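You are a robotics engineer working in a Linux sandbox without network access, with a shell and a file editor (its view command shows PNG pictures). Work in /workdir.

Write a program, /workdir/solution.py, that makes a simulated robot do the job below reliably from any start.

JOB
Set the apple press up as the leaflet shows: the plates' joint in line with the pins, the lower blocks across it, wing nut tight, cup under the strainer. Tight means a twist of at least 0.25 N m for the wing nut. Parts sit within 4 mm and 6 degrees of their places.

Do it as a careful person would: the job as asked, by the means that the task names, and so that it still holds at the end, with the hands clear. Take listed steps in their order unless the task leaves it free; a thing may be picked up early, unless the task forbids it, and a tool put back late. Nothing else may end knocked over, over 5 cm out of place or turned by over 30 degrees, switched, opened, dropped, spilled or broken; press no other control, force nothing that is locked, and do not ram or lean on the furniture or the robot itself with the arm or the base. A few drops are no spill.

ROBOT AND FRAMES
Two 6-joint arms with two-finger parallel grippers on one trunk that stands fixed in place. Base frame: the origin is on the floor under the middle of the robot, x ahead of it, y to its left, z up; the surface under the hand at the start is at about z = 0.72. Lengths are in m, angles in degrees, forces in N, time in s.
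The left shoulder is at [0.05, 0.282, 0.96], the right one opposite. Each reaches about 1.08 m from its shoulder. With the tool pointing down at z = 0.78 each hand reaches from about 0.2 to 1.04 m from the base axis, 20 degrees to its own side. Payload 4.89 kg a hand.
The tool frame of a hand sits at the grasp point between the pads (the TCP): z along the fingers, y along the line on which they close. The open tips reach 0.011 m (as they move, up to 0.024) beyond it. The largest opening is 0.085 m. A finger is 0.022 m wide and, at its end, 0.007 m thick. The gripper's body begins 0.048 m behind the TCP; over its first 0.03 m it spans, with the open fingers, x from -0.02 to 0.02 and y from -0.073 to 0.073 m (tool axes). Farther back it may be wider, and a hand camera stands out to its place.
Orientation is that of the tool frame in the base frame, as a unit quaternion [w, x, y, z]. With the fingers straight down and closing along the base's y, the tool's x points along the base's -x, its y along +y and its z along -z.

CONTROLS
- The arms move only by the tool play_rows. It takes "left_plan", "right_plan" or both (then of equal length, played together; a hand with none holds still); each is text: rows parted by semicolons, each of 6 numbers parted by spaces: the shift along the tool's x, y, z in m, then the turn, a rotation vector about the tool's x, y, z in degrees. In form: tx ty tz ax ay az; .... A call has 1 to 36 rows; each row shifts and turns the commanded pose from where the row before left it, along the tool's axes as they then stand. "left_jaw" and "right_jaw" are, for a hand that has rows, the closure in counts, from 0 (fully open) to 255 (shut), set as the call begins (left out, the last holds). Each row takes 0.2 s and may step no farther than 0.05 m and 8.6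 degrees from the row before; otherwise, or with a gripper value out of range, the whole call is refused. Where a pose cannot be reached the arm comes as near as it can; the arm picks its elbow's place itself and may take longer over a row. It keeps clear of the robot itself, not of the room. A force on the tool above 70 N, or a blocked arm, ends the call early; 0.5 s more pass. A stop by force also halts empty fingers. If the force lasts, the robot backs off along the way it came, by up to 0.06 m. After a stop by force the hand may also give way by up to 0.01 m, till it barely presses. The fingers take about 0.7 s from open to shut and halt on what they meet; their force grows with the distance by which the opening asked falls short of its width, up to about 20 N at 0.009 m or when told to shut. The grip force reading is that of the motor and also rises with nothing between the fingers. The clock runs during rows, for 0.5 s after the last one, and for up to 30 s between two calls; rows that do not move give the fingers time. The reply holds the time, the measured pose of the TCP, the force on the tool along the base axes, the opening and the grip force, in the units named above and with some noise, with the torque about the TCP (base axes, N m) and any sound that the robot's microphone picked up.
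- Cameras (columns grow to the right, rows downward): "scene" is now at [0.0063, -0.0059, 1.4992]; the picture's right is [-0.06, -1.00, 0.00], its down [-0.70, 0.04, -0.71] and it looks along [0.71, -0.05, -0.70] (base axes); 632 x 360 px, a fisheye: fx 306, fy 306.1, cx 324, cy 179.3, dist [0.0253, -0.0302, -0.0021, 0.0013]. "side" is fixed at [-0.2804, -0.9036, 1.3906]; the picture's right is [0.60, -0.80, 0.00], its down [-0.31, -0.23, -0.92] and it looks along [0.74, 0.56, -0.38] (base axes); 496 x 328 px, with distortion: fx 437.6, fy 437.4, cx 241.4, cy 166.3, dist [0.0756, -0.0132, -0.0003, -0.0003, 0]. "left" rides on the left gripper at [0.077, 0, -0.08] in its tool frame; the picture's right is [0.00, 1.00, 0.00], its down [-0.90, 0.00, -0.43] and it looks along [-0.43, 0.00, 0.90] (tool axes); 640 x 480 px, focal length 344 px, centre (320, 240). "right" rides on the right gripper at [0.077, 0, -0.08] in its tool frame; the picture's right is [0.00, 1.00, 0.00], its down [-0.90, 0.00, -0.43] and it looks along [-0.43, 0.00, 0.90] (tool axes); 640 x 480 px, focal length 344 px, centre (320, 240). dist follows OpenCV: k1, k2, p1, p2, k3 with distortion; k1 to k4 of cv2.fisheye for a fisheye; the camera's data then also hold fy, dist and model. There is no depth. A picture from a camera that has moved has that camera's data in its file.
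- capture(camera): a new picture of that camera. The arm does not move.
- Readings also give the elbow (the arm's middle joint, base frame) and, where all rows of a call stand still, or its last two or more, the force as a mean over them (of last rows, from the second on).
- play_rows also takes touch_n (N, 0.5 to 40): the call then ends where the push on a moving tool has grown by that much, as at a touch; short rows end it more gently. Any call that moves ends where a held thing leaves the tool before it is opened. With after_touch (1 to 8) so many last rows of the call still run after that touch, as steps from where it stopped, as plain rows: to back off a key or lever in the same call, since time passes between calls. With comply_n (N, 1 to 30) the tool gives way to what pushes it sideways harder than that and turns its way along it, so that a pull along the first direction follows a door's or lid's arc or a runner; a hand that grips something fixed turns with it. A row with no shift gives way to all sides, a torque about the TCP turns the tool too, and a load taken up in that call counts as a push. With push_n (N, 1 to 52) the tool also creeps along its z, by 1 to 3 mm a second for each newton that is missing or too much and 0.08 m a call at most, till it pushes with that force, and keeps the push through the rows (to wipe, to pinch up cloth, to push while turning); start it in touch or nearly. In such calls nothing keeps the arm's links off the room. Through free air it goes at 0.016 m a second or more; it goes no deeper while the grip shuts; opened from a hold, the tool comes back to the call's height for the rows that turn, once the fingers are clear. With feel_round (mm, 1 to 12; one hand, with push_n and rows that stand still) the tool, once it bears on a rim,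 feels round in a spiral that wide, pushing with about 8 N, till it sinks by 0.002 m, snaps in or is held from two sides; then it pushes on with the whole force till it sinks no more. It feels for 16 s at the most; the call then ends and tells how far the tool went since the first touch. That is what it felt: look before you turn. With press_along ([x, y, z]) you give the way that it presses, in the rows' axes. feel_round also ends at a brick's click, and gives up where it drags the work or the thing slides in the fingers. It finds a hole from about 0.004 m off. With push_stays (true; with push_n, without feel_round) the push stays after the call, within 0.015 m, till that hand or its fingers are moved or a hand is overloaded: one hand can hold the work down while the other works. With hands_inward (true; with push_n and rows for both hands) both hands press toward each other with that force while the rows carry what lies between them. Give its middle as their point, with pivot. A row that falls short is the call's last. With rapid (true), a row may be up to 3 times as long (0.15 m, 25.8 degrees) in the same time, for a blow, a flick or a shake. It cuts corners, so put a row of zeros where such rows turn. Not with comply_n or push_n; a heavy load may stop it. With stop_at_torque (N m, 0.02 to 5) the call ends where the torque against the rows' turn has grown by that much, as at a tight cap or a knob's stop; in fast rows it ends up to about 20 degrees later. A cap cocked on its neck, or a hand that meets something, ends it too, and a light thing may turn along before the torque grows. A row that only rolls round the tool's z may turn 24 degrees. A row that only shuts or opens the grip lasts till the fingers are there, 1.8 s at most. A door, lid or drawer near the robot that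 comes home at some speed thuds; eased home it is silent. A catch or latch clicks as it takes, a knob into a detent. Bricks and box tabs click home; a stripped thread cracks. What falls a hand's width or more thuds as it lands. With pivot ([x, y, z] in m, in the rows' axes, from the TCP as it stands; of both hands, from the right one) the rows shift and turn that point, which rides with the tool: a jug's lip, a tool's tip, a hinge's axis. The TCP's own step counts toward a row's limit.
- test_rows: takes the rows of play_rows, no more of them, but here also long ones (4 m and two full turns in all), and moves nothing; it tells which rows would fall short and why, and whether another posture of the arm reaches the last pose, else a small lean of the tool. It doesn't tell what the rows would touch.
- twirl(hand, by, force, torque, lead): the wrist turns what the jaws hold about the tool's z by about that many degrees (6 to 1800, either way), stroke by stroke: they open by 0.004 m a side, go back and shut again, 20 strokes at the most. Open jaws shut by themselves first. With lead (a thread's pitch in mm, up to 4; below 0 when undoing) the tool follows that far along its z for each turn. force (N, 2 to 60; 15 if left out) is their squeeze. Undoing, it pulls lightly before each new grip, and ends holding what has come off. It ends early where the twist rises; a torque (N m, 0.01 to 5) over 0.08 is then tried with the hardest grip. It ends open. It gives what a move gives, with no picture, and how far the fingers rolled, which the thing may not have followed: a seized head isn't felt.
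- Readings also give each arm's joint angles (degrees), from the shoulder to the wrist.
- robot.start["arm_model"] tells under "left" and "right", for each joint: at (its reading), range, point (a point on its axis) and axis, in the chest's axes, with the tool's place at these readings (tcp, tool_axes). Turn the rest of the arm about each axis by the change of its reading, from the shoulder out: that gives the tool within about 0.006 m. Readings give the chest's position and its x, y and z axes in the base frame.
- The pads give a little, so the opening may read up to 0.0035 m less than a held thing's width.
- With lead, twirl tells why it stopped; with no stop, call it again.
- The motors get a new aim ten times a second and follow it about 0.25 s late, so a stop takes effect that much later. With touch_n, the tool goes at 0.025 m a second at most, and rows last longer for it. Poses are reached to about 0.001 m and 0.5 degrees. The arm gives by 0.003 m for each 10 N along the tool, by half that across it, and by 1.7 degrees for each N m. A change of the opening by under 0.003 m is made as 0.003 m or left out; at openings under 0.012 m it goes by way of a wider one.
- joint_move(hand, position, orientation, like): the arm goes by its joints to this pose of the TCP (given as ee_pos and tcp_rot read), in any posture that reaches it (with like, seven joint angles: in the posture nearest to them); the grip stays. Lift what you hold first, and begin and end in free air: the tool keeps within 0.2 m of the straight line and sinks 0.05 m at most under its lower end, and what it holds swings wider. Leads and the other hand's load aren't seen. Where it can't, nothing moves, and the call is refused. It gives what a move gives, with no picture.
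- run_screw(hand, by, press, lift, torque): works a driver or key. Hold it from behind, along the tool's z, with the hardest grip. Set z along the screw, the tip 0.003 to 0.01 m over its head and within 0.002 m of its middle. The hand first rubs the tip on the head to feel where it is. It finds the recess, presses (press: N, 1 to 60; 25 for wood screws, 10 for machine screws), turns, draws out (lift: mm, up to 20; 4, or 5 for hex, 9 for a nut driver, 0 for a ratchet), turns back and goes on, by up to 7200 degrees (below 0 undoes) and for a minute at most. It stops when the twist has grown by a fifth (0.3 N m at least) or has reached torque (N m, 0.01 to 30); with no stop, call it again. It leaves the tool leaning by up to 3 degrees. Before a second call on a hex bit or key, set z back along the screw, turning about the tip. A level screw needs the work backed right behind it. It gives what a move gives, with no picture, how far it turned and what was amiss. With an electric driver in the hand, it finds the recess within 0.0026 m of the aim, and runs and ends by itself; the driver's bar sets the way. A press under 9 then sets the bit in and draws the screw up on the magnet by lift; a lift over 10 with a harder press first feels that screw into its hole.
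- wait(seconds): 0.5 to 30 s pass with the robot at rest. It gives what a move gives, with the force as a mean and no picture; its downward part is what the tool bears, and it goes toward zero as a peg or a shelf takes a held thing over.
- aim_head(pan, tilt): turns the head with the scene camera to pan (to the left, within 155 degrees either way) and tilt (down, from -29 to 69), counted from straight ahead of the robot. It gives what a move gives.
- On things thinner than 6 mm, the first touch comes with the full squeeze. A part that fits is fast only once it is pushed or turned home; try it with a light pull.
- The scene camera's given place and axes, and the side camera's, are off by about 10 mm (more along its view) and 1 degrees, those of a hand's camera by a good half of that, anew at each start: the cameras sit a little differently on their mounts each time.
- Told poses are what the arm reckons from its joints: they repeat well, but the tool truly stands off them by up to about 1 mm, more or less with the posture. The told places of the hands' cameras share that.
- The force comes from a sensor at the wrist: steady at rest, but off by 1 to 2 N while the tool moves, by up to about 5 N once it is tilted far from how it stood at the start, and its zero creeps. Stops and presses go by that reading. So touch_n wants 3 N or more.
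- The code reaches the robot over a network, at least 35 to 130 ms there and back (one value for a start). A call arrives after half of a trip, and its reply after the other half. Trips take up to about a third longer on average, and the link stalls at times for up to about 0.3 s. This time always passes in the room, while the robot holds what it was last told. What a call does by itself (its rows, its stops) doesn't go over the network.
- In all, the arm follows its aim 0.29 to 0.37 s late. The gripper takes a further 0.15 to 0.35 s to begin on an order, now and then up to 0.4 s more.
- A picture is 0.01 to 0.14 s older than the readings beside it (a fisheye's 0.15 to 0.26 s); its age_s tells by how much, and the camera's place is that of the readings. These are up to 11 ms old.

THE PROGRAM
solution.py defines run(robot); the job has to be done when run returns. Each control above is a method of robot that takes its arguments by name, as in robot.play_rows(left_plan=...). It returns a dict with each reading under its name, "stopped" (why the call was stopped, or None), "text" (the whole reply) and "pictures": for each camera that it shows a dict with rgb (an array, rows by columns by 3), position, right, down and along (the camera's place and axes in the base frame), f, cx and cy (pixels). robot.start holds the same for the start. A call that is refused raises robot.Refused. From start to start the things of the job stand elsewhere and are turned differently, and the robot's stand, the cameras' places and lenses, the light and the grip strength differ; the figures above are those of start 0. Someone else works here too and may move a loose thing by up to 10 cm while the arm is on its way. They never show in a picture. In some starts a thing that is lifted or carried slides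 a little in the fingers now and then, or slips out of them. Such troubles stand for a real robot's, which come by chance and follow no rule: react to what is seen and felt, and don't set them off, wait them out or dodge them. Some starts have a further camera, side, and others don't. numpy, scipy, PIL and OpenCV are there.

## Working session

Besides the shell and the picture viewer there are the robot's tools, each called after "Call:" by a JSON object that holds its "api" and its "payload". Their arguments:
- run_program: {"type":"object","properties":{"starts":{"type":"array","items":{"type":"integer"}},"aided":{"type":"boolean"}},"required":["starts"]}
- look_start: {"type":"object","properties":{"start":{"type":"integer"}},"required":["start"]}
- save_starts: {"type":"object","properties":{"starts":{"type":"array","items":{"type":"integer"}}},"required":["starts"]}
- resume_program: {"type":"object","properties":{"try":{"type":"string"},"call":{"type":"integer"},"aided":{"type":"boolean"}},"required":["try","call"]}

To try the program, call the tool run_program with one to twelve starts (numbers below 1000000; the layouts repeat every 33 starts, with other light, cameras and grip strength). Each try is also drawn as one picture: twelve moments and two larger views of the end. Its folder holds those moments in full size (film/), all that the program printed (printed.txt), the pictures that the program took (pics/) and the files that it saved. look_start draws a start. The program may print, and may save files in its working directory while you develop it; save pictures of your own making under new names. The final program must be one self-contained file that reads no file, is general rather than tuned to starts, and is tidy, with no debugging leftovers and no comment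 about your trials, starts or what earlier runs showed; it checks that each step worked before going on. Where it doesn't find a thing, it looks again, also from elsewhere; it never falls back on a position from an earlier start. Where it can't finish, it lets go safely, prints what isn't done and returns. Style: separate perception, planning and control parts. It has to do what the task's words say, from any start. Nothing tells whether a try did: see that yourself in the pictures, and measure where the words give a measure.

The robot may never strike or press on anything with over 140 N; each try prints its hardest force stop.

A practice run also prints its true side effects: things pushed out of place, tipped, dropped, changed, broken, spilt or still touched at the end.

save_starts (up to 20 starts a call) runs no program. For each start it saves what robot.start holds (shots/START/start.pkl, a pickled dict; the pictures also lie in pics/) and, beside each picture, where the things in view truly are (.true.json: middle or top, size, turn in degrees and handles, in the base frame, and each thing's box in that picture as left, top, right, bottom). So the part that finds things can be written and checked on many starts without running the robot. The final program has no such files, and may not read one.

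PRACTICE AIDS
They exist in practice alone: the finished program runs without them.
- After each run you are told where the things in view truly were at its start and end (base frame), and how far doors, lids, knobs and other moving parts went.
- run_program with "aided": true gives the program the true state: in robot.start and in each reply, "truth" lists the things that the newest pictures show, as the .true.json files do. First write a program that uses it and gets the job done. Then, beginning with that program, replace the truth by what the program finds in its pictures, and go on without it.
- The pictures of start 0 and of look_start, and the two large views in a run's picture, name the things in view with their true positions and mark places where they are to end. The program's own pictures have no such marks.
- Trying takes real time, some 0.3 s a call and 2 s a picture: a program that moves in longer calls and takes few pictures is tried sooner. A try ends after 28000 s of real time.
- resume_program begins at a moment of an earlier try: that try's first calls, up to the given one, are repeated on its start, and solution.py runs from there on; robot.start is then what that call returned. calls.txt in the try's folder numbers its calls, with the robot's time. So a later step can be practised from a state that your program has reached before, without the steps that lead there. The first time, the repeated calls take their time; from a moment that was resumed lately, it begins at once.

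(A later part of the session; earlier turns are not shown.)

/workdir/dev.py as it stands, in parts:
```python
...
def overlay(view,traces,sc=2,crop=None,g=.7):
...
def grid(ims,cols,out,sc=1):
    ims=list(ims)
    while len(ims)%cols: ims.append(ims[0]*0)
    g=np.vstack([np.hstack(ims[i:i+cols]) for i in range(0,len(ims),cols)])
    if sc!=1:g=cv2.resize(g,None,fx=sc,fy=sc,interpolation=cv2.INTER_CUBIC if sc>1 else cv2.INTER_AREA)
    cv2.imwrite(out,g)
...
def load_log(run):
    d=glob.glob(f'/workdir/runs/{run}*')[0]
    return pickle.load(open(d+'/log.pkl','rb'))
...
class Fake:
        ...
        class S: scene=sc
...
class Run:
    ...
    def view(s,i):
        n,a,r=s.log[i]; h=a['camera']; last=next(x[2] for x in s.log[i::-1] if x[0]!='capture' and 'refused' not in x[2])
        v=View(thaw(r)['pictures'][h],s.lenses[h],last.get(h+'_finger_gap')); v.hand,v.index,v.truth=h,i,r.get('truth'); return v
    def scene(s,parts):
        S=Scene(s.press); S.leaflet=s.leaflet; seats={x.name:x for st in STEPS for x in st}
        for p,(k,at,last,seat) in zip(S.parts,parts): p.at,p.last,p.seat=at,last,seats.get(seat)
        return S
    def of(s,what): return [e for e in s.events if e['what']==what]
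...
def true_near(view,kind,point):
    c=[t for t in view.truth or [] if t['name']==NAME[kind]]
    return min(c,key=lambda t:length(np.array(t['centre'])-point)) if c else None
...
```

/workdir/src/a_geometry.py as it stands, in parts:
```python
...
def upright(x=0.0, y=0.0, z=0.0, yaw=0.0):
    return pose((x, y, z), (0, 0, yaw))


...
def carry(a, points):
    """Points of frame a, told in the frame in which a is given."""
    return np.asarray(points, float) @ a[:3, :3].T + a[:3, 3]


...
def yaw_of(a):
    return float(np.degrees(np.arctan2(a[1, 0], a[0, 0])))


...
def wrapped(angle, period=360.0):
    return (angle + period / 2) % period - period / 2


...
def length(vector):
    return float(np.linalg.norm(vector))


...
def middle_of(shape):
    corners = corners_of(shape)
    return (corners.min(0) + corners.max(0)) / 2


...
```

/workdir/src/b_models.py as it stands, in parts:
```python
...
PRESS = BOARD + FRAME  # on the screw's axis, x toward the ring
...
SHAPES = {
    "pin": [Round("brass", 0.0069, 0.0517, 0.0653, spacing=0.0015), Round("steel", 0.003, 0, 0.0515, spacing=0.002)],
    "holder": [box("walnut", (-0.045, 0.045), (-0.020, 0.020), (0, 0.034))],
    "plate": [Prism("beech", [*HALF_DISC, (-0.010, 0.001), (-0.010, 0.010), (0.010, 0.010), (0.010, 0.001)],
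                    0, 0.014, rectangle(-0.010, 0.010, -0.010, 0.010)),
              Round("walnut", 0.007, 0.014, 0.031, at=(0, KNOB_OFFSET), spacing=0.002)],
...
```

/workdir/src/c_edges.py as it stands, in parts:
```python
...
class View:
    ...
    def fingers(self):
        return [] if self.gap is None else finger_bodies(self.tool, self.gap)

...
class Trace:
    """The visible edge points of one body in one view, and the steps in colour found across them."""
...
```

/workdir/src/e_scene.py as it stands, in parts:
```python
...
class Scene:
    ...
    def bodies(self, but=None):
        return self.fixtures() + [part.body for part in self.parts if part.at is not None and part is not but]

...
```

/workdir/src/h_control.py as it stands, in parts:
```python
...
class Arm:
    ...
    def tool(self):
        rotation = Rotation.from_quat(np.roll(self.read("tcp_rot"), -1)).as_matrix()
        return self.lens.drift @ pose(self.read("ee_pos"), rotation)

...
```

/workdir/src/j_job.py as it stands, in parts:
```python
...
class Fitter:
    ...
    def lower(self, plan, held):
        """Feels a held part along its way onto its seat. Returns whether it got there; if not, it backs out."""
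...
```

Call:
{"api": "run_program", "payload": {"starts": [2,27,28,11,18,22,20,0,9,24,29,12], "aided": true}}

```text
start 2: the program ran to its end; ended at 904 s after 430 calls; force stops 0; side effects: none; picture: runs/022_start2/film.png
truly, at the start (base frame, m): basket pin middle [0.564, 0.315, 0.757], turned -82.0 degrees; basket pin middle [0.612, 0.322, 0.757], turned -82.0 degrees; half plate middle [0.888, -0.004, 0.736], turned 143.0 degrees; half plate middle [0.588, 0.161, 0.736], turned 12.0 degrees; oak block middle [0.725, -0.338, 0.731], turned 168.0 degrees; oak block middle [0.588, -0.537, 0.731], turned 133.0 degrees; oak block middle [0.71, -0.251, 0.731], turned 134.0 degrees; oak block middle [0.594, -0.326, 0.731], turned -171.0 degrees; iron pressure disc middle [0.839, 0.46, 0.729], turned 145.0 degrees; brass washer middle [0.65, -0.45, 0.724], turned -97.0 degrees; little strainer middle [0.717, -0.492, 0.73], turned 171.0 degrees; green enamel cup middle [0.548, -0.441, 0.744], turned 102.0 degrees; wing nut middle [0.836, -0.354, 0.735], turned -97.0 degrees; pin holder middle [0.588, 0.319, 0.737], turned 8.0 degrees
truly, at the end (base frame, m): basket pin middle [0.737, -0.091, 0.858], turned -24.0 degrees; basket pin middle [0.737, 0.081, 0.858], turned 157.0 degrees; half plate middle [0.704, -0.004, 0.881], turned 90.0 degrees; half plate middle [0.77, -0.005, 0.881], turned -90.0 degrees; oak block middle [0.738, -0.038, 0.89], turned 180.0 degrees; oak block middle [0.77, -0.004, 0.912], turned -90.0 degrees; oak block middle [0.704, -0.003, 0.912], turned -89.0 degrees; oak block middle [0.737, 0.029, 0.89], turned -180.0 degrees; iron pressure disc middle [0.736, -0.005, 0.932], turned 100.0 degrees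; brass washer middle [0.737, -0.004, 0.945], turned -52.0 degrees; little strainer middle [0.713, -0.505, 0.73], turned 175.0 degrees; green enamel cup middle [0.548, -0.441, 0.744], turned 102.0 degrees; wing nut middle [0.737, -0.005, 0.965], turned -145.0 degrees; leaflet middle [0.996, -0.393, 0.853], turned -87.0 degrees
[258] Trying again: the disc was not in the fingers.
[307] Trying again: the part has slipped out of the fingers.
[384] Trying again: something near the strainer has been moved.
[395] Trying again: something near the strainer has been moved.
[405] Trying again: something near the strainer has been moved.
[421] Trying again: the part has slipped out of the fingers.
[430] Trying again: something near the strainer has been moved.
CRASH RuntimeError('dev abort')

start 27: the program ran to its end; ended at 239 s after 96 calls; force stops 0; side effects: none; picture: runs/022_start27/film.png
truly, at the start (base frame, m): basket pin middle [0.729, 0.32, 0.757], turned -71.0 degrees; half plate middle [0.622, 0.069, 0.736], turned -70.0 degrees; half plate middle [0.963, 0.182, 0.736], turned -107.0 degrees; oak block middle [0.8, -0.298, 0.731], turned -12.0 degrees; oak block middle [0.584, -0.259, 0.731], turned 97.0 degrees; oak block middle [0.873, -0.633, 0.731], turned 5.0 degrees; oak block middle [0.857, -0.387, 0.731], turned 14.0 degrees; iron pressure disc middle [1.023, -0.018, 0.729], turned -77.0 degrees; brass washer middle [0.68, -0.047, 0.724], turned 41.0 degrees; little strainer middle [0.653, -0.255, 0.73], turned 112.0 degrees; green enamel cup middle [0.676, -0.506, 0.744], turned 70.0 degrees; wing nut middle [0.771, -0.476, 0.735], turned -44.0 degrees
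truly, at the end (base frame, m): basket pin middle [0.848, 0.086, 0.726], turned 150.0 degrees; basket pin middle [0.837, 0.031, 0.858], turned -146.0 degrees; half plate middle [0.622, 0.069, 0.736], turned -70.0 degrees; half plate middle [0.963, 0.182, 0.736], turned -107.0 degrees; oak block middle [0.8, -0.298, 0.731], turned -12.0 degrees; oak block middle [0.584, -0.259, 0.731], turned 97.0 degrees; oak block middle [0.873, -0.633, 0.731], turned 5.0 degrees; oak block middle [0.857, -0.387, 0.731], turned 14.0 degrees; iron pressure disc middle [1.023, -0.018, 0.729], turned -77.0 degrees; brass washer middle [0.68, -0.047, 0.724], turned 41.0 degrees; little strainer middle [0.653, -0.255, 0.73], turned 112.0 degrees; green enamel cup middle [0.676, -0.506, 0.744], turned 70.0 degrees; wing nut middle [0.771, -0.476, 0.735], turned -44.0 degrees; pin holder middle [0.752, 0.328, 0.737], turned 19.0 degrees
[67] Trying again: the part has slipped out of the fingers.
[96] Trying again: there is no way to take a pin to its place.
[96] Trying again: there is no way to take a pin to its place.
[96] Trying again: there is no way to take a pin to its place.
[96] Trying again: there is no way to take a pin to its place.
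[96] Trying again: there is no way to take a pin to its place.
[96] Trying again: there is no way to take a pin to its place.
CRASH RuntimeError('dev abort')

start 28: the program ran to its end; ended at 853 s after 434 calls; force stops 0; side effects: none; picture: runs/022_start28/film.png
truly, at the start (base frame, m): basket pin middle [0.589, 0.192, 0.757], turned -106.0 degrees; basket pin middle [0.635, 0.179, 0.757], turned -106.0 degrees; half plate middle [0.955, 0.136, 0.736], turned 72.0 degrees; half plate middle [0.787, 0.121, 0.736], turned 8.0 degrees; oak block middle [0.579, -0.231, 0.731], turned 39.0 degrees; oak block middle [0.687, -0.632, 0.731], turned 144.0 degrees; oak block middle [0.801, -0.366, 0.731], turned 159.0 degrees; oak block middle [0.694, -0.324, 0.731], turned -128.0 degrees; iron pressure disc middle [0.965, 0.312, 0.729], turned 160.0 degrees; brass washer middle [0.903, -0.414, 0.724], turned 82.0 degrees; little strainer middle [0.646, -0.478, 0.73], turned 173.0 degrees; green enamel cup middle [0.791, -0.478, 0.744], turned 127.0 degrees; wing nut middle [0.91, -0.21, 0.735], turned 80.0 degrees; pin holder middle [0.612, 0.185, 0.737], turned -16.0 degrees
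truly, at the end (base frame, m): basket pin middle [0.787, -0.141, 0.858], turned -30.0 degrees; basket pin middle [0.788, 0.031, 0.858], turned -171.0 degrees; half plate middle [0.755, -0.054, 0.881], turned 90.0 degrees; half plate middle [0.821, -0.054, 0.881], turned -90.0 degrees; oak block middle [0.755, -0.054, 0.912], turned 90.0 degrees; oak block middle [0.788, -0.087, 0.89], turned -180.0 degrees; oak block middle [0.788, -0.022, 0.89], turned -179.0 degrees; oak block middle [0.821, -0.055, 0.912], turned -89.0 degrees; iron pressure disc middle [0.788, -0.054, 0.932], turned 130.0 degrees; brass washer middle [0.788, -0.055, 0.945], turned 141.0 degrees; little strainer middle [0.788, -0.197, 0.799], turned -141.0 degrees; green enamel cup middle [0.788, -0.198, 0.756], turned -172.0 degrees; wing nut middle [0.787, -0.055, 0.965], turned 59.0 degrees

start 11: the program ran to its end; ended at 875 s after 440 calls; force stops 0; side effects: none; picture: runs/022_start11/film.png
truly, at the start (base frame, m): basket pin middle [0.732, 0.165, 0.757], turned -69.0 degrees; basket pin middle [0.777, 0.182, 0.757], turned -69.0 degrees; half plate middle [0.57, -0.135, 0.736], turned 62.0 degrees; half plate middle [1.053, 0.044, 0.736], turned -136.0 degrees; oak block middle [0.755, -0.627, 0.731], turned -173.0 degrees; oak block middle [0.58, -0.61, 0.731], turned -36.0 degrees; oak block middle [0.847, -0.56, 0.731], turned 3.0 degrees; oak block middle [0.613, -0.338, 0.731], turned 177.0 degrees; iron pressure disc middle [0.887, 0.313, 0.729], turned -151.0 degrees; brass washer middle [0.913, -0.359, 0.724], turned -145.0 degrees; little strainer middle [0.893, -0.486, 0.73], turned -5.0 degrees; green enamel cup middle [0.762, -0.376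, 0.744], turned -19.0 degrees; wing nut middle [0.631, -0.391, 0.735], turned 1.0 degrees
truly, at the end (base frame, m): basket pin middle [0.787, -0.019, 0.858], turned -130.0 degrees; basket pin middle [0.787, -0.191, 0.858], turned 6.0 degrees; half plate middle [0.754, -0.105, 0.881], turned 90.0 degrees; half plate middle [0.82, -0.104, 0.881], turned -90.0 degrees; oak block middle [0.755, -0.104, 0.912], turned -89.0 degrees; oak block middle [0.82, -0.104, 0.912], turned 91.0 degrees; oak block middle [0.789, -0.072, 0.89], turned 0.0 degrees; oak block middle [0.788, -0.138, 0.89], turned 180.0 degrees; iron pressure disc middle [0.788, -0.106, 0.932], turned 180.0 degrees; brass washer middle [0.787, -0.105, 0.945], turned -97.0 degrees; little strainer middle [0.787, -0.247, 0.799], turned 42.0 degrees; green enamel cup middle [0.787, -0.248, 0.756], turned 26.0 degrees; wing nut middle [0.787, -0.105, 0.965], turned 24.0 degrees

start 18: the program ran to its end; ended at 1321 s after 572 calls; force stops 0; side effects: none; picture: runs/022_start18/film.png
truly, at the start (base frame, m): basket pin middle [0.652, 0.268, 0.757], turned -73.0 degrees; basket pin middle [0.698, 0.282, 0.757], turned -73.0 degrees; half plate middle [0.628, 0.031, 0.736], turned 81.0 degrees; half plate middle [1.043, 0.103, 0.736], turned -102.0 degrees; oak block middle [0.843, -0.439, 0.731], turned 25.0 degrees; oak block middle [0.76, -0.559, 0.731], turned -48.0 degrees; oak block middle [0.939, -0.471, 0.731], turned 109.0 degrees; oak block middle [0.674, -0.374, 0.731], turned -97.0 degrees; iron pressure disc middle [0.776, 0.136, 0.729], turned 33.0 degrees; brass washer middle [0.631, -0.286, 0.724], turned 53.0 degrees; little strainer middle [0.828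, -0.314, 0.73], turned 6.0 degrees; green enamel cup middle [0.922, -0.319, 0.744], turned 3.0 degrees; wing nut middle [0.75, -0.642, 0.735], turned -1.0 degrees
truly, at the end (base frame, m): basket pin middle [0.837, 0.031, 0.858], turned -149.0 degrees; basket pin middle [0.837, -0.141, 0.858], turned -28.0 degrees; half plate middle [0.806, -0.054, 0.881], turned 91.0 degrees; half plate middle [0.903, -0.053, 0.901], turned -85.0 degrees; oak block middle [0.843, -0.439, 0.731], turned 25.0 degrees; oak block middle [0.76, -0.559, 0.731], turned -48.0 degrees; oak block middle [0.939, -0.471, 0.731], turned 109.0 degrees; oak block middle [0.674, -0.374, 0.731], turned -97.0 degrees; iron pressure disc middle [0.776, 0.136, 0.729], turned 33.0 degrees; brass washer middle [0.631, -0.286, 0.724], turned 53.0 degrees; little strainer middle [0.828, -0.314, 0.73], turned 6.0 degrees; green enamel cup middle [0.922, -0.319, 0.744], turned 3.0 degrees; wing nut middle [0.75, -0.642, 0.735], turned -1.0 degrees; pin holder middle [0.675, 0.275, 0.737], turned 17.0 degrees
[200] Trying again: the rear half plate does not go in.
[262] Trying again: no plate was found.
[319] Trying again: no plate was found.
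[377] Trying again: no plate was found.
[437] Trying again: no plate was found.
[500] Trying again: no plate was found.
[572] Trying again: no plate was found.
CRASH RuntimeError('dev abort')

start 22: the program ran to its end; ended at 1484 s after 728 calls; force stops 0; side effects: none; picture: runs/022_start22/film.png
truly, at the start (base frame, m): half plate middle [0.673, 0.762, 0.736], turned 19.0 degrees; half plate middle [0.374, 0.688, 0.736], turned 98.0 degrees; oak block middle [0.982, 0.04, 0.731], turned -77.0 degrees; oak block middle [0.95, 0.369, 0.731], turned 22.0 degrees; oak block middle [0.928, 0.201, 0.731], turned -78.0 degrees; oak block middle [0.572, 0.236, 0.731], turned 55.0 degrees; iron pressure disc middle [0.454, 0.837, 0.729], turned 158.0 degrees; brass washer middle [0.752, 0.562, 0.724], turned -26.0 degrees; little strainer middle [0.687, 0.213, 0.73], turned -79.0 degrees; green enamel cup middle [0.776, 0.292, 0.744], turned 80.0 degrees; wing nut middle [0.485, 0.367, 0.735], turned 129.0 degrees
truly, at the end (base frame, m): half plate middle [0.572, 0.494, 0.881], turned 135.0 degrees; half plate middle [0.617, 0.54, 0.881], turned -45.0 degrees; oak block middle [0.619, 0.54, 0.912], turned -45.0 degrees; oak block middle [0.572, 0.541, 0.89], turned 45.0 degrees; oak block middle [0.572, 0.495, 0.912], turned -44.0 degrees; oak block middle [0.618, 0.495, 0.89], turned 46.0 degrees; iron pressure disc middle [0.595, 0.518, 0.932], turned 171.0 degrees; brass washer middle [0.595, 0.518, 0.945], turned -56.0 degrees; little strainer middle [0.696, 0.416, 0.799], turned -108.0 degrees; green enamel cup middle [0.755, 0.309, 0.752], turned 167.0 degrees; wing nut middle [0.595, 0.518, 0.965], turned -143.0 degrees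; pin holder middle [0.298, 0.799, 0.737], turned 55.0 degrees
[449] Trying again: the cup does not go in.
[486] Trying again: no cup was found.
[530] Trying again: no cup was found.
[585] Trying again: no cup was found.
[632] Trying again: no cup was found.
[685] Trying again: no cup was found.
[728] Trying again: no cup was found.
CRASH RuntimeError('dev abort')

start 20: the program ran to its end; ended at 801 s after 404 calls; force stops 0; side effects: none; picture: runs/022_start20/film.png
truly, at the start (base frame, m): basket pin middle [0.544, 0.547, 0.757], turned -114.0 degrees; basket pin middle [0.588, 0.527, 0.757], turned -114.0 degrees; half plate middle [0.94, 0.393, 0.736], turned 40.0 degrees; half plate middle [0.779, 0.483, 0.736], turned 115.0 degrees; oak block middle [0.526, -0.01, 0.731], turned 25.0 degrees; oak block middle [0.698, -0.204, 0.731], turned -124.0 degrees; oak block middle [0.555, 0.099, 0.731], turned -94.0 degrees; oak block middle [0.782, -0.007, 0.731], turned -108.0 degrees; iron pressure disc middle [0.92, 0.537, 0.729], turned -15.0 degrees; brass washer middle [0.898, 0.238, 0.724], turned -118.0 degrees; little strainer middle [0.92, -0.021, 0.73], turned 76.0 degrees; green enamel cup middle [0.82, -0.165, 0.744], turned 73.0 degrees; wing nut middle [0.643, -0.024, 0.735], turned -95.0 degrees; pin holder middle [0.566, 0.537, 0.737], turned -24.0 degrees
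truly, at the end (base frame, m): basket pin middle [0.737, 0.331, 0.858], turned -25.0 degrees; basket pin middle [0.737, 0.159, 0.858], turned 173.0 degrees; half plate middle [0.769, 0.245, 0.881], turned -90.0 degrees; half plate middle [0.704, 0.245, 0.881], turned 90.0 degrees; oak block middle [0.739, 0.278, 0.89], turned 0.0 degrees; oak block middle [0.737, 0.213, 0.89], turned 180.0 degrees; oak block middle [0.769, 0.244, 0.912], turned 90.0 degrees; oak block middle [0.705, 0.246, 0.912], turned -90.0 degrees; iron pressure disc middle [0.736, 0.245, 0.932], turned 0.0 degrees; brass washer middle [0.736, 0.245, 0.945], turned -157.0 degrees; little strainer middle [0.737, 0.104, 0.799], turned 151.0 degrees; green enamel cup middle [0.737, 0.103, 0.756], turned 103.0 degrees; wing nut middle [0.737, 0.245, 0.965], turned 3.0 degrees

start 0: the program ran to its end; ended at 820 s after 411 calls; force stops 0; side effects: none; picture: runs/022_start0/film.png
truly, at the start (base frame, m): basket pin middle [0.783, 0.407, 0.757], turned -104.0 degrees; basket pin middle [0.83, 0.395, 0.757], turned -104.0 degrees; half plate middle [0.766, 0.18, 0.736], turned 20.0 degrees; half plate middle [0.613, 0.311, 0.736], turned 61.0 degrees; oak block middle [0.844, -0.537, 0.731], turned -167.0 degrees; oak block middle [0.555, -0.504, 0.731], turned 47.0 degrees; oak block middle [0.694, -0.405, 0.731], turned -3.0 degrees; oak block middle [0.579, -0.232, 0.731], turned 24.0 degrees; iron pressure disc middle [0.9, 0.201, 0.729], turned 95.0 degrees; brass washer middle [0.835, -0.405, 0.724], turned 68.0 degrees; little strainer middle [0.912, -0.131, 0.73], turned 156.0 degrees; green enamel cup middle [0.612, -0.146, 0.744], turned -67.0 degrees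; wing nut middle [0.61, -0.061, 0.735], turned 19.0 degrees
truly, at the end (base frame, m): basket pin middle [0.788, -0.091, 0.858], turned -118.0 degrees; basket pin middle [0.787, 0.081, 0.858], turned 135.0 degrees; half plate middle [0.819, -0.005, 0.881], turned -90.0 degrees; half plate middle [0.754, -0.005, 0.881], turned 90.0 degrees; oak block middle [0.753, -0.003, 0.912], turned -90.0 degrees; oak block middle [0.82, -0.003, 0.912], turned 90.0 degrees; oak block middle [0.787, -0.037, 0.89], turned 0.0 degrees; oak block middle [0.787, 0.03, 0.89], turned 0.0 degrees; iron pressure disc middle [0.787, -0.005, 0.932], turned 68.0 degrees; brass washer middle [0.787, -0.004, 0.945], turned 127.0 degrees; little strainer middle [0.788, -0.146, 0.799], turned -143.0 degrees; green enamel cup middle [0.787, -0.147, 0.756], turned -38.0 degrees; wing nut middle [0.787, -0.005, 0.965], turned 29.0 degrees
[110] Trying again: the plate was not in the fingers.

start 9: the program ran to its end; ended at 976 s after 472 calls; force stops 0; side effects: none; picture: runs/022_start9/film.png
truly, at the start (base frame, m): basket pin middle [0.784, 0.328, 0.757], turned -124.0 degrees; basket pin middle [0.824, 0.301, 0.757], turned -124.0 degrees; half plate middle [1.054, 0.256, 0.736], turned -36.0 degrees; half plate middle [0.66, 0.466, 0.736], turned -58.0 degrees; oak block middle [0.822, -0.479, 0.731], turned -134.0 degrees; oak block middle [0.554, -0.44, 0.731], turned -92.0 degrees; oak block middle [0.583, -0.157, 0.731], turned -72.0 degrees; oak block middle [0.734, -0.223, 0.731], turned 119.0 degrees; iron pressure disc middle [0.835, 0.592, 0.729], turned 5.0 degrees; brass washer middle [0.973, -0.259, 0.724], turned 50.0 degrees; little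 strainer middle [0.798, -0.398, 0.73], turned -80.0 degrees; green enamel cup middle [0.986, -0.174, 0.744], turned 86.0 degrees; wing nut middle [0.587, 0.054, 0.735], turned 8.0 degrees
truly, at the end (base frame, m): basket pin middle [0.787, 0.01, 0.858], turned -35.0 degrees; basket pin middle [0.787, 0.181, 0.858], turned 162.0 degrees; half plate middle [0.755, 0.095, 0.881], turned 90.0 degrees; half plate middle [0.819, 0.096, 0.881], turned -90.0 degrees; oak block middle [0.789, 0.062, 0.89], turned 179.0 degrees; oak block middle [0.821, 0.096, 0.912], turned -90.0 degrees; oak block middle [0.755, 0.096, 0.912], turned 91.0 degrees; oak block middle [0.788, 0.129, 0.89], turned -180.0 degrees; iron pressure disc middle [0.787, 0.095, 0.932], turned 1.0 degrees; brass washer middle [0.788, 0.095, 0.945], turned 52.0 degrees; little strainer middle [0.788, -0.047, 0.799], turned 25.0 degrees; green enamel cup middle [0.787, -0.049, 0.756], turned 114.0 degrees; wing nut middle [0.787, 0.095, 0.965], turned -14.0 degrees
[152] Trying again: the part has slipped out of the fingers.
[277] Trying again: the part has slipped out of the fingers.
[321] Trying again: the part has slipped out of the fingers.
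[337] Trying again: the washer was not in the fingers.

start 24: the program ran to its end; ended at 895 s after 449 calls; force stops 0; side effects: none; picture: runs/022_start24/film.png
truly, at the start (base frame, m): basket pin middle [0.83, 0.383, 0.757], turned -82.0 degrees; basket pin middle [0.878, 0.39, 0.757], turned -82.0 degrees; half plate middle [1.039, 0.166, 0.736], turned 140.0 degrees; half plate middle [0.619, 0.27, 0.736], turned -106.0 degrees; oak block middle [0.884, -0.34, 0.731], turned -120.0 degrees; oak block middle [0.631, -0.202, 0.731], turned -120.0 degrees; oak block middle [0.817, -0.475, 0.731], turned 83.0 degrees; oak block middle [0.671, -0.387, 0.731], turned 124.0 degrees; iron pressure disc middle [0.922, 0.482, 0.729], turned 8.0 degrees; brass washer middle [0.652, -0.073, 0.724], turned 33.0 degrees; little strainer middle [0.747, -0.324, 0.73], turned 85.0 degrees; green enamel cup middle [0.649, 0.046, 0.744], turned 82.0 degrees; wing nut middle [0.764, -0.186, 0.735], turned 33.0 degrees
truly, at the end (base frame, m): basket pin middle [0.837, 0.181, 0.858], turned -154.0 degrees; basket pin middle [0.837, 0.009, 0.858], turned -81.0 degrees; half plate middle [0.87, 0.095, 0.881], turned -90.0 degrees; half plate middle [0.805, 0.095, 0.881], turned 90.0 degrees; oak block middle [0.805, 0.095, 0.912], turned -90.0 degrees; oak block middle [0.837, 0.128, 0.89], turned 180.0 degrees; oak block middle [0.87, 0.096, 0.912], turned 90.0 degrees; oak block middle [0.837, 0.062, 0.89], turned 180.0 degrees; iron pressure disc middle [0.838, 0.094, 0.932], turned -37.0 degrees; brass washer middle [0.837, 0.095, 0.945], turned 18.0 degrees; little strainer middle [0.838, -0.048, 0.799], turned 132.0 degrees; green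 enamel cup middle [0.838, -0.049, 0.756], turned 96.0 degrees; wing nut middle [0.837, 0.095, 0.965], turned 32.0 degrees
[124] Trying again: the plate was not in the fingers.

start 29: the program ran to its end; ended at 848 s after 423 calls; force stops 0; side effects: none; picture: runs/022_start29/film.png
truly, at the start (base frame, m): basket pin middle [0.695, 0.336, 0.757], turned -111.0 degrees; basket pin middle [0.739, 0.318, 0.757], turned -111.0 degrees; half plate middle [0.82, 0.112, 0.736], turned -7.0 degrees; half plate middle [0.714, 0.219, 0.736], turned 21.0 degrees; oak block middle [0.789, -0.347, 0.731], turned 76.0 degrees; oak block middle [1.019, -0.578, 0.731], turned -180.0 degrees; oak block middle [0.881, -0.356, 0.731], turned -144.0 degrees; oak block middle [0.796, -0.612, 0.731], turned 159.0 degrees; iron pressure disc middle [0.969, 0.207, 0.729], turned 156.0 degrees; brass washer middle [0.678, -0.559, 0.724], turned -82.0 degrees; little strainer middle [0.816, -0.453, 0.73], turned 171.0 degrees; green enamel cup middle [0.635, -0.227, 0.744], turned -12.0 degrees; wing nut middle [0.913, -0.481, 0.735], turned -133.0 degrees; pin holder middle [0.717, 0.327, 0.737], turned -21.0 degrees
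truly, at the end (base frame, m): basket pin middle [0.837, -0.141, 0.858], turned -111.0 degrees; basket pin middle [0.837, 0.031, 0.858], turned 174.0 degrees; half plate middle [0.87, -0.055, 0.881], turned -91.0 degrees; half plate middle [0.804, -0.055, 0.881], turned 90.0 degrees; oak block middle [0.871, -0.054, 0.912], turned 90.0 degrees; oak block middle [0.838, -0.023, 0.89], turned 180.0 degrees; oak block middle [0.804, -0.054, 0.912], turned -90.0 degrees; oak block middle [0.838, -0.088, 0.89], turned 180.0 degrees; iron pressure disc middle [0.838, -0.055, 0.932], turned 126.0 degrees; brass washer middle [0.837, -0.055, 0.945], turned -22.0 degrees; little strainer middle [0.838, -0.197, 0.799], turned -84.0 degrees; green enamel cup middle [0.836, -0.199, 0.756], turned 17.0 degrees; wing nut middle [0.837, -0.055, 0.965], turned -150.0 degrees
[356] Trying again: something near the strainer has been moved.
[365] Trying again: something near the strainer has been moved.

start 12: the program ran to its end; ended at 1474 s after 701 calls; force stops 0; side effects: none; picture: runs/022_start12/film.png
truly, at the start (base frame, m): basket pin middle [0.714, 0.36, 0.757], turned -114.0 degrees; basket pin middle [0.758, 0.341, 0.757], turned -114.0 degrees; half plate middle [1.07, 0.226, 0.736], turned -52.0 degrees; half plate middle [0.62, 0.107, 0.736], turned -113.0 degrees; oak block middle [0.735, -0.426, 0.731], turned -67.0 degrees; oak block middle [0.703, -0.314, 0.731], turned 15.0 degrees; oak block middle [0.709, -0.522, 0.731], turned -2.0 degrees; oak block middle [0.865, -0.5, 0.731], turned 98.0 degrees; iron pressure disc middle [0.989, 0.4, 0.729], turned 22.0 degrees; brass washer middle [0.686, -0.226, 0.724], turned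 1.0 degrees; little strainer middle [0.821, -0.289, 0.73], turned -164.0 degrees; green enamel cup middle [0.944, -0.318, 0.744], turned 48.0 degrees; wing nut middle [0.941, -0.436, 0.735], turned -172.0 degrees; pin holder middle [0.736, 0.351, 0.737], turned -24.0 degrees
truly, at the end (base frame, m): basket pin middle [0.837, -0.091, 0.858], turned -113.0 degrees; basket pin middle [0.837, 0.081, 0.858], turned 119.0 degrees; half plate middle [0.87, -0.005, 0.881], turned -91.0 degrees; half plate middle [0.806, -0.004, 0.881], turned 90.0 degrees; oak block middle [0.805, -0.004, 0.912], turned 90.0 degrees; oak block middle [0.838, 0.029, 0.89], turned 0.0 degrees; oak block middle [0.837, -0.037, 0.89], turned 0.0 degrees; oak block middle [0.871, -0.004, 0.912], turned -90.0 degrees; iron pressure disc middle [0.837, -0.004, 0.932], turned 8.0 degrees; brass washer middle [0.837, -0.005, 0.945], turned 67.0 degrees; little strainer middle [0.821, -0.289, 0.73], turned -164.0 degrees; green enamel cup middle [0.944, -0.318, 0.744], turned 48.0 degrees; wing nut middle [0.941, -0.436, 0.735], turned -172.0 degrees; pin holder middle [0.736, 0.351, 0.737], turned -24.0 degrees
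[347] Trying again: the washer does not go in.
[404] Trying again: no washer was found.
[472] Trying again: no washer was found.
[527] Trying again: no washer was found.
[583] Trying again: no washer was found.
[647] Trying again: no washer was found.
[701] Trying again: no washer was found.
CRASH RuntimeError('dev abort')
```

```bash
cd /workdir; echo 18; grep -A14 -m1 "plan right the rear half" runs/022_start18/debug.txt | cut -c1-200; echo 22; grep -A16 -m1 "the cup " runs/022_start22/debug.txt| cut -c1-200; echo 12; grep -A14 -m1 "the washer " runs/022_start12/debug.txt| cut -c1-200; echo 27; head -20 runs/022_start27/debug.txt | cut -c1-200; echo 2; grep -A30 -m1 "the strainer " runs/022_start2/debug.txt| cut -c1-200
```

```text
18
[161] plan right the rear half plate 3.08 lean 40
[170]    moved plate [ 0.   0.1 -0.3]
[179] held plate [(0.55, [1.3, -0.1, -0.1], [0.1, 0.0, 1.9]), (0.64, [-0.5, 0.3, -1.5], [0.7, 0.2, 0.2])]
[186]    seat True [ 0.6 -0.  18.8]
[189] held plate [(0.47, [0.7, 0.1, -0.1], [0.2, 0.0, 1.0]), (0.61, [-2.3, 0.6, -1.5], [0.9, 1.6, -1.7])]
[196]    seat True [ 0.  -0.  16.9]
[199] held plate [(0.33, [0.2, 0.1, -0.0], [0.0, -0.0, 0.0]), (0.62, [-1.4, 0.3, -1.2], [0.5, 5.9, 2.1])]
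[200] Trying again: the rear half plate does not go in.
[262] Trying again: no plate was found.
[319] Trying again: no plate was found.
[377] Trying again: no plate was found.
[437] Trying again: no plate was found.
[500] Trying again: no plate was found.
[572] Trying again: no plate was found.
Traceback (most recent call last):
22
[397] plan left the cup 1.78 lean 30
[400]    moved cup [ 0.2  0.2 -0.4]
[409] held cup [(0.12, [0.1, 0.0, 0.0], [-0.0, 0.0, 0.0]), (0.53, [1.4, -0.0, 2.0], [-0.0, -0.7, -0.0])]
[416]    seat True [ 1.  -0.2  3.2]
[419] held cup [(0.44, [-0.0, 0.0, 0.0], [-0.0, -0.1, 0.0]), (0.47, [0.2, 0.1, 0.1], [0.1, -0.3, -0.0])]
[426]    seat True [0.2 0.1 3.1]
[429] held cup [(0.47, [0.0, 0.0, 0.0], [0.0, -0.1, 0.0]), (0.49, [0.4, 0.1, 0.0], [0.1, -0.4, -0.0])]
[436]    seat True [ 0.4 -0.5  3.1]
[439] held cup [(0.44, [-0.0, 0.0, 0.0], [0.0, -0.1, 0.0]), (0.49, [0.5, 0.1, 0.1], [0.1, -0.5, -0.0])]
[446]    seat True [0.6 0.1 3.3]
[449] Trying again: the cup does not go in.
[486] Trying again: no cup was found.
[530] Trying again: no cup was found.
[585] Trying again: no cup was found.
[632] Trying again: no cup was found.
[685] Trying again: no cup was found.
[728] Trying again: no cup was found.
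12
[292] plan right the washer 1.25 lean 10
[299]    moved washer [ 0.1 -0.3 -0. ]
[308] held washer [(0.71, [-0.0, -0.0, 0.0], [-0.0, -0.0, 0.0]), (0.82, [0.8, -0.0, -0.7], [-0.1, -2.5, -0.0])]
[315]    seat True [-0.3 -0.2 22.4]
[318] held washer [(0.78, [-0.0, 0.0, 0.0], [-0.0, -0.0, 0.0]), (0.82, [0.7, 0.0, -0.7], [-0.1, -1.6, -0.0])]
[325]    seat True [-0.3 -0.4 11.3]
[328] held washer [(0.81, [-0.1, -0.0, -0.0], [-0.0, -0.0, 0.0]), (0.83, [0.6, 0.0, -0.6], [-0.1, -1.2, -0.0])]
[335]    seat True [-0.2 -0.4 10.5]
[338] held washer [(0.81, [-0.0, 0.0, -0.0], [-0.0, -0.0, 0.0]), (0.83, [0.7, 0.0, -0.6], [-0.1, -0.9, -0.0])]
[345]    seat True [-0.2  0.2 23. ]
[347] Trying again: the washer does not go in.
[404] Trying again: no washer was found.
[472] Trying again: no washer was found.
[527] Trying again: no washer was found.
[583] Trying again: no washer was found.
27
[30] right 9 6 0.7036153494672085 [-0.16 -6.75  1.   -0.72 -0.19  0.07  4.01 -5.17  0.72 -0.06]
[55] left 8 5 0.6567452150728735 [-0.27 -4.74  4.66 -0.63  0.03  0.16  4.26 -0.34 -0.79 -0.09]
[55] plan left the pin opposite the spout 1.31 lean 20
[58]    moved pin [-1.3  0.7  0. ]
[67] Trying again: the part has slipped out of the fingers.
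[73] plan left the pin opposite the spout 1.37 lean 20
[76]    moved pin [0.6 0.7 0. ]
[85] held pin [(0.64, [0.5, -1.2, 0.1], [-0.7, -0.0, 0.0]), (0.66, [-5.0, -1.2, 1.1], [-0.8, 4.7, 0.0])]
[92]    seat False [-0.2  0.5  0. ]
[96]    sits 0.74 0.92 [-1.8 -0.2  0.1] [-0.3 -0.  -0. ]
[96] Trying again: there is no way to take a pin to its place.
[96] Trying again: there is no way to take a pin to its place.
[96] Trying again: there is no way to take a pin to its place.
[96] Trying again: there is no way to take a pin to its place.
[96] Trying again: there is no way to take a pin to its place.
[96] Trying again: there is no way to take a pin to its place.
Traceback (most recent call last):
  File "solution.py", line 1785, in fill
    self.advance(self.open_seats(seats))
    ~~~~~~~~~~~~^^^^^^^^^^^^^^^^^^^^^^^^
2
[381] plan right the strainer 1.32 lean 0
[384] Trying again: something near the strainer has been moved.
[392] plan right the strainer 1.22 lean 0
[395] Trying again: something near the strainer has been moved.
[402] plan right the strainer 1.34 lean 0
[405] Trying again: something near the strainer has been moved.
[411] plan right the strainer 1.3 lean 0
[414]    moved strainer [-0.3 -0.2 -0.1]
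[421] Trying again: the part has slipped out of the fingers.
[427] plan right the strainer 1.37 lean 0
[430] Trying again: something near the strainer has been moved.
Traceback (most recent call last):
  File "solution.py", line 1785, in fill
    self.advance(self.open_seats(seats))
    ~~~~~~~~~~~~^^^^^^^^^^^^^^^^^^^^^^^^
  File "solution.py", line 1803, in advance
    held = self.take(plan)
  File "solution.py", line 1991, in new
    r = old(*a, **k)
  File "solution.py", line 1823, in take
    raise Mishap(f"something near the {part.kind} has been moved")
<run_path>.Mishap: something near the strainer has been moved

During handling of the above exception, another exception occurred:

Traceback (most recent call last):
  File "solution.py", line 2006, in run
    _run(rec)
    ~~~~^^^^^
  File "solution.py", line 1949, in run
    fitter.fill(seats)
```

```bash
cd /workdir && cat > tmp/calls.py <<'EOF'
"""calls.py RUN a b : brief listing of calls"""
import sys; sys.path.insert(0,'/workdir')
from dev import *
L=load_log(sys.argv[1])
for i in range(int(sys.argv[2]),int(sys.argv[3])+1):
    n,a,r=L[i]
    if n=='capture': print(i,'capture',a['camera']); continue
    if 'refused' in r: print(i,n,r); continue
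    h=next((h for h in('left','right') if h+'_plan' in a),None)
    if h: last=h
    h=h or globals().get('last','left')
    rows=len(a.get(h+'_plan','').split(';')) if h+'_plan' in a else 0
    print(i,n[:4],h[0],rows,{k:v for k,v in a.items() if 'plan' not in k},'t',round(r['time_s'],1),np.round(r[h+'_ee_pos'],4),'gap',r[h+'_finger_gap'],'F',r[h+'_force'],(r['stopped'] or '')[:70], [x for x in r['text'].splitlines() if 'sound' in x.lower() or 'heard' in x.lower()])
EOF
python tmp/calls.py 022_start18 172 201; python tmp/calls.py 022_start12 318 347
```

```text
172 wait l 0 {'seconds': 0.5} t 381.3 [0.3735 0.5751 1.1074] gap 0.0848 F [-0.2, -0.5, -0.4]  []
173 play r 1 {} t 382.2 [ 0.667  -0.1918  0.8038] gap 0.0268 F [-0.7, 0.6, -0.1]  []
174 play r 11 {'touch_n': 5.0} t 385.1 [ 0.6674 -0.1918  0.7638] gap 0.0268 F [-1.4, 0.1, -0.1]  []
175 play r 3 {'right_jaw': 255} t 387.1 [ 0.6673 -0.1918  0.7638] gap 0.0148 F [-1.8, 0.6, 0.1]  []
176 play r 3 {} t 388.4 [ 0.6674 -0.1921  0.8031] gap 0.0148 F [-1.0, 0.5, -1.7]  []
177 play r 21 {} t 393.5 [ 0.9121 -0.0661  0.9508] gap 0.0148 F [0.7, -0.1, -0.7]  []
178 wait r 0 {'seconds': 0.5} t 394.5 [ 0.9122 -0.0661  0.951 ] gap 0.0148 F [0.9, 0.1, -0.6]  []
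179 capture right
180 play r 1 {} t 395.7 [ 0.912  -0.0661  0.9509] gap 0.0148 F [1.1, -0.1, -0.9]  []
181 wait r 0 {'seconds': 0.5} t 396.8 [ 0.912  -0.0661  0.9508] gap 0.0148 F [1.2, -0.4, -0.7]  []
182 play r 1 {} t 397.7 [ 0.9114 -0.065   0.9518] gap 0.0148 F [0.7, -0.4, -1.0]  []
183 play r 10 {'touch_n': 5.0} t 400.4 [ 0.876  -0.0648  0.9396] gap 0.0148 F [1.4, 0.2, -0.3]  []
184 wait r 0 {'seconds': 0.5} t 401.5 [ 0.876  -0.0649  0.9396] gap 0.0148 F [1.4, 0.3, -0.5]  []
185 play r 1 {} t 402.4 [ 0.876  -0.0649  0.9397] gap 0.0148 F [1.5, 0.2, -0.3]  []
186 play r 9 {'touch_n': 5.0} t 404.1 [ 0.8765 -0.0647  0.9279] gap 0.0148 F [0.7, -0.3, 0.5] stopped in row 6 (right hand): the force on the tool changed by as muc []
187 play r 6 {} t 406.1 [ 0.9092 -0.0649  0.9512] gap 0.0148 F [0.6, -0.1, -0.7]  []
188 wait r 0 {'seconds': 0.5} t 407.1 [ 0.9091 -0.0649  0.951 ] gap 0.0148 F [0.4, 0.0, -0.8]  []
189 capture right
190 play r 1 {} t 408.2 [ 0.9102 -0.0649  0.9508] gap 0.0148 F [0.9, 0.0, -0.7]  []
191 wait r 0 {'seconds': 0.5} t 409.3 [ 0.9102 -0.0649  0.9509] gap 0.0148 F [0.8, 0.2, -0.7]  []
192 play r 1 {} t 410.2 [ 0.9104 -0.0649  0.951 ] gap 0.0148 F [0.8, 0.1, -0.5]  []
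193 play r 10 {'touch_n': 5.0} t 413.0 [ 0.8753 -0.0651  0.9392] gap 0.0148 F [1.8, -0.5, -1.3]  []
194 wait r 0 {'seconds': 0.5} t 414.1 [ 0.8753 -0.0651  0.9393] gap 0.0148 F [1.8, -0.8, -1.4]  []
195 play r 1 {} t 415.0 [ 0.8766 -0.0646  0.9391] gap 0.0148 F [0.7, -1.1, -0.9]  []
196 play r 9 {'touch_n': 5.0} t 416.8 [ 0.8758 -0.0646  0.926 ] gap 0.0148 F [0.8, -1.1, -1.0] stopped in row 6 (right hand): the force on the tool changed by as muc []
197 play r 6 {} t 418.7 [ 0.9106 -0.0642  0.9515] gap 0.0148 F [0.6, -0.3, -0.8]  []
198 wait r 0 {'seconds': 0.5} t 419.8 [ 0.9106 -0.0642  0.9513] gap 0.0148 F [0.7, -0.5, -0.5]  []
199 capture right
200 play r 2 {'right_jaw': 190} t 421.5 [ 0.9106 -0.0641  0.9514] gap 0.0216 F [0.3, -0.3, 0.0]  []
201 play r 34 {'right_jaw': 0} t 429.4 [ 0.8527 -0.1851  1.0413] gap 0.0852 F [0.9, -0.1, 0.0]  []
318 capture right
319 play r 1 {} t 640.3 [ 0.8369 -0.0047  1.0155] gap 0.0315 F [0.3, -0.1, -0.4]  []
320 wait r 0 {'seconds': 0.5} t 641.4 [ 0.8369 -0.0047  1.0155] gap 0.0315 F [0.5, -0.3, -0.3]  []
321 play r 1 {} t 642.3 [ 0.836  -0.0039  1.0133] gap 0.0315 F [0.4, 0.0, 0.1]  []
322 play r 4 {'touch_n': 5.0} t 643.9 [ 0.8363 -0.004   1.    ] gap 0.0315 F [0.3, -0.4, 0.4]  []
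323 wait r 0 {'seconds': 0.5} t 644.9 [ 0.8363 -0.004   1.0001] gap 0.0315 F [0.4, -0.3, 0.0]  []
324 play r 1 {} t 645.9 [ 0.8364 -0.004   0.9999] gap 0.0315 F [0.4, -0.3, 0.4]  []
325 play r 9 {'touch_n': 5.0} t 647.9 [ 0.8362 -0.0047  0.98  ] gap 0.0315 F [0.7, -0.1, 0.1] stopped in row 7 (right hand): the force on the tool changed by as muc []
326 play r 5 {} t 649.6 [ 0.8368 -0.0042  1.0143] gap 0.0315 F [0.1, -0.4, -0.2]  []
327 wait r 0 {'seconds': 0.5} t 650.7 [ 0.8369 -0.0041  1.0142] gap 0.0315 F [0.3, -0.3, -0.2]  []
328 capture right
329 play r 1 {} t 651.9 [ 0.8369 -0.0041  1.0142] gap 0.0315 F [0.3, -0.3, -0.2]  []
330 wait r 0 {'seconds': 0.5} t 652.9 [ 0.8369 -0.0041  1.0142] gap 0.0315 F [0.3, -0.5, -0.5]  []
331 play r 1 {} t 653.9 [ 0.8369 -0.0041  1.0141] gap 0.0315 F [0.1, -0.4, -0.3]  []
332 play r 4 {'touch_n': 5.0} t 655.4 [ 0.8362 -0.0041  1.0001] gap 0.0315 F [0.1, 0.1, 0.1]  []
333 wait r 0 {'seconds': 0.5} t 656.5 [ 0.8362 -0.0041  1.0002] gap 0.0315 F [0.5, -0.1, 0.3]  []
334 play r 1 {} t 657.4 [ 0.8363 -0.0042  1.0004] gap 0.0315 F [0.4, -0.3, -0.1]  []
335 play r 9 {'touch_n': 5.0} t 659.6 [ 0.8363 -0.0047  0.9792] gap 0.0315 F [0.0, -0.3, -0.1] stopped in row 8 (right hand): the force on the tool changed by as muc []
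336 play r 5 {} t 661.3 [ 0.8364 -0.0043  1.0144] gap 0.0315 F [0.3, 0.0, 0.3]  []
337 wait r 0 {'seconds': 0.5} t 662.4 [ 0.8365 -0.0043  1.0143] gap 0.0315 F [0.3, 0.0, 0.1]  []
338 capture right
339 play r 1 {} t 663.5 [ 0.8365 -0.0043  1.0143] gap 0.0315 F [0.0, -0.1, 0.0]  []
340 wait r 0 {'seconds': 0.5} t 664.6 [ 0.8365 -0.0043  1.0143] gap 0.0315 F [0.0, -0.4, 0.1]  []
341 play r 1 {} t 665.5 [ 0.8365 -0.0043  1.0142] gap 0.0315 F [0.4, -0.3, 0.5]  []
342 play r 4 {'touch_n': 5.0} t 667.1 [ 0.8365 -0.0042  1.0003] gap 0.0315 F [0.4, -0.2, 0.4]  []
343 wait r 0 {'seconds': 0.5} t 668.1 [ 0.8365 -0.0042  1.0005] gap 0.0315 F [0.8, -0.1, 0.4]  []
344 play r 1 {} t 669.1 [ 0.8365 -0.0042  1.0003] gap 0.0315 F [0.5, -0.1, 0.7]  []
345 play r 9 {'touch_n': 5.0} t 670.6 [ 0.8364 -0.0041  0.9917] gap 0.0315 F [0.7, -0.5, -0.4] stopped in row 5 (right hand): the force on the tool changed by as muc []
346 play r 3 {} t 672.1 [ 0.8369 -0.0045  1.0135] gap 0.0315 F [0.3, 0.1, -0.2]  []
347 play r 2 {'right_jaw': 140} t 673.6 [ 0.8367 -0.0044  1.0141] gap 0.0389 F [0.2, -0.2, 0.7]  []
```

```bash
cd /workdir && cat > tmp/e1.py <<'EOF'
"""true error of held parts at the entry picture, relative to the true press"""
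import sys; sys.path.insert(0,'/workdir')
from dev import *
def true_press(R):
    p=R.press.copy()
    if abs(yaw_of(p)+90)<2:
        return upright(round((p[0,3]-.0375)/.05)*.05+.0375,round((p[1,3]+.005)/.05)*.05-.005,.72,-90)
    return None
if __name__=='__main__':
  for run in sys.argv[1:]:
    R=Run(run); T=true_press(R)
    nut=[t for n,a,r in R.log[::-1] for t in r.get('truth') or [] if t['name']=='wing nut'][0]
    print(run,'press',R.press[:3,3].round(4),round(yaw_of(R.press),2),'nut',nut['centre'])
    for e in R.of('sight_held'):
        v=R.view(e['index']); est=v.tool@e['result']; k=e['kind']
        t=true_near(v,k,carry(est,middle_of(SHAPES[k])))
        if t is None: continue
        c=carry(est,middle_of(SHAPES[k])); d=(np.array(t['centre'])-c)*1e3
        if length(d)<30: print('  ',e['index'],v.hand[0],k,d.round(1),round(wrapped(t['yaw']-yaw_of(est),180),1) if k in('plate','block') else '',end=';')
    print()
EOF
python tmp/e1.py 022_start18 022_start12 022_start22 022_start28 022_start0; python - <<'EOF'
import sys; sys.path.insert(0,'/workdir')
from dev import *
R=Run('022_start18'); v=R.view(179); print([t for t in v.truth if 'plate' in t['name']])
ims=[]
for e in R.of('sight_held')[-3:]:
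    v=R.view(e['index']); S=R.scene(e['parts']); b=(SHAPES['plate'],v.tool@e['result'])
    tr=[Trace(v,v.image,v.camera,x,[b,*S.bodies(),*v.fingers()],2.5) for x in (b,(PRESS,S.press))]
    ims.append(overlay(v,tr,2,(640,800,320,260)))
grid(ims,3,'tmp/a.png')
EOF
```

```text
022_start18 press [ 0.8381 -0.0538  0.7213] -90.01 nut [0.75, -0.642, 0.735]
   68 l pin [-0.4 -2.5  1. ] ;   95 r pin [-0.3  0.2 -0.9] ;   118 r plate [-0.7 -0.4 -1.4] 0.1;   149 l plate [-0.6 -0.6 -0.9] -0.6;   179 r plate [-0.   0.  -1.3] -1.5;   189 r plate [-0.5  0.1 -0.9] -1.9;   199 r plate [-0.2 -1.3  0.6] 0.6;
022_start12 press [ 0.8375 -0.0037  0.7208] -90.06 nut [0.941, -0.436, 0.735]
   68 l pin [-0.6 -1.2  1.4] ;   94 l pin [-0.9 -1.  -0.8] ;   122 r plate [-0.3 -0.8  0.6] 0.3;   152 l plate [-0.2 -1.3 -0.8] -0.7;   179 r block [-0.4 -1.1 -0.8] 0.2;   204 r block [ 0.4 -0.5 -0.8] 0.2;   229 r block [ 0.3 -0.2 -0.1] 0.0;   252 r block [-0.6 -0.5 -0.5] -0.5;   281 l disc [ 0.1 -1.9 -1.3] ;   308 r washer [-0.3 -0.7 -0.8] ;   318 r washer [-0.3 -0.3 -0. ] ;   328 r washer [-0.4 -0.8  0.1] ;   338 r washer [-0.1 -0.8 -0.2] ;
022_start22 press [0.5953 0.5189 0.7205] -44.86 nut [0.595, 0.518, 0.965]
   65 l pin [-0.1 -1.3  0.5] ;   90 l pin [ 0.3 -1.5 -0.7] ;   116 l plate [ 0.2 -1.6  0.7] -1.0;   141 l plate [-0.8 -0.8  2. ] -0.3;   166 l block [ 0.8 -1.1  0.9] -0.2;   191 l block [-0.1 -0.8  1.2] -0.4;   216 l block [-0.4 -0.5  1. ] -0.2;   242 l block [ 0.7 -2.3 -3.8] -0.0;   252 l block [ 0.7 -2.5 -2.8] -0.5;   262 l block [ 1.5 -2.6 -1.8] -0.5;   272 l block [ 1.1 -2.  -1.6] -0.5;   297 l disc [ 0.1 -0.6  1. ] ;   320 l washer [-0.3 -0.7  1. ] ;   343 l nut [ 0.3 -1.2  1.7] ;   386 l strainer [-0.4 -0.6  1.1] ;   409 l cup [ 0.4 -2.3 -0.7] ;   419 l cup [ 0.4 -2.2 -0.5] ;   429 l cup [-0.1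 -2.1 -0.4] ;   439 l cup [-0.1 -2.2 -0.5] ;
022_start28 press [ 0.7881 -0.0545  0.7204] -89.99 nut [0.787, -0.055, 0.965]
   65 l pin [-0.5 -0.9  1.4] ;   93 r pin [-0.6  0.6 -0.5] ;   124 l plate [-1.5 -0.5  1.3] -0.2;   147 l plate [-0.9 -0.2  2. ] -1.9;   159 l plate [-1.   0.4  1.1] -0.8;   169 l plate [-0.5  0.7  1.3] -0.4;   194 r block [-1.2 -0.6 -0.4] -0.7;   219 r block [-1.5  0.  -0.7] 0.1;   244 r block [-0.4  0.  -0.8] 0.3;   271 r block [-0.1 -0.5 -0.4] 0.6;   301 l disc [-0.5 -0.8 -0.1] ;   329 r washer [ 0.1 -0.6 -1. ] ;   352 r nut [-0.9 -0.3  0.5] ;   396 r strainer [ 0.1  0.3 -0.5] ;   419 r cup [-0.4 -1.   0.2] ;
022_start0 press [ 0.7867 -0.0036  0.7205] -89.96 nut [0.787, -0.005, 0.965]
   61 l pin [ 1.  -2.2  2.2] ;   87 l pin [ 1.  -1.4  2. ] ;   130 l plate [ 0.8 -0.4  0.6] -0.5;   153 l plate [ 1.1 -0.4 -0.2] 0.4;   180 r block [ 1.2 -0.9 -0. ] 0.0;   203 r block [ 1.  -0.2  0.2] 0.0;   227 r block [ 0.5 -0.3  0. ] -0.3;   250 r block [ 0.9 -0.5 -0.1] 0.4;   278 l disc [ 1.4 -1.5 -0.8] ;   305 r washer [ 0.9 -0.2 -0.6] ;   328 r nut [ 1.7  0.1 -0.4] ;   373 r strainer [ 1.1 -0.2 -1.1] ;   396 r cup [-0.3 -0.4 -0. ] ;
[{'name': 'half plate', 'centre': [0.806, -0.054, 0.881], 'size': [0.128, 0.063, 0.032], 'yaw': 91.0, 'tilt': 0, 'foot_top_z': [0.865, 0.897]}, {'name': 'half plate', 'centre': [0.907, -0.055, 0.923], 'size': [0.128, 0.063, 0.032], 'yaw': -90.0, 'tilt': 1, 'foot_top_z': [0.906, 0.94]}]
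```

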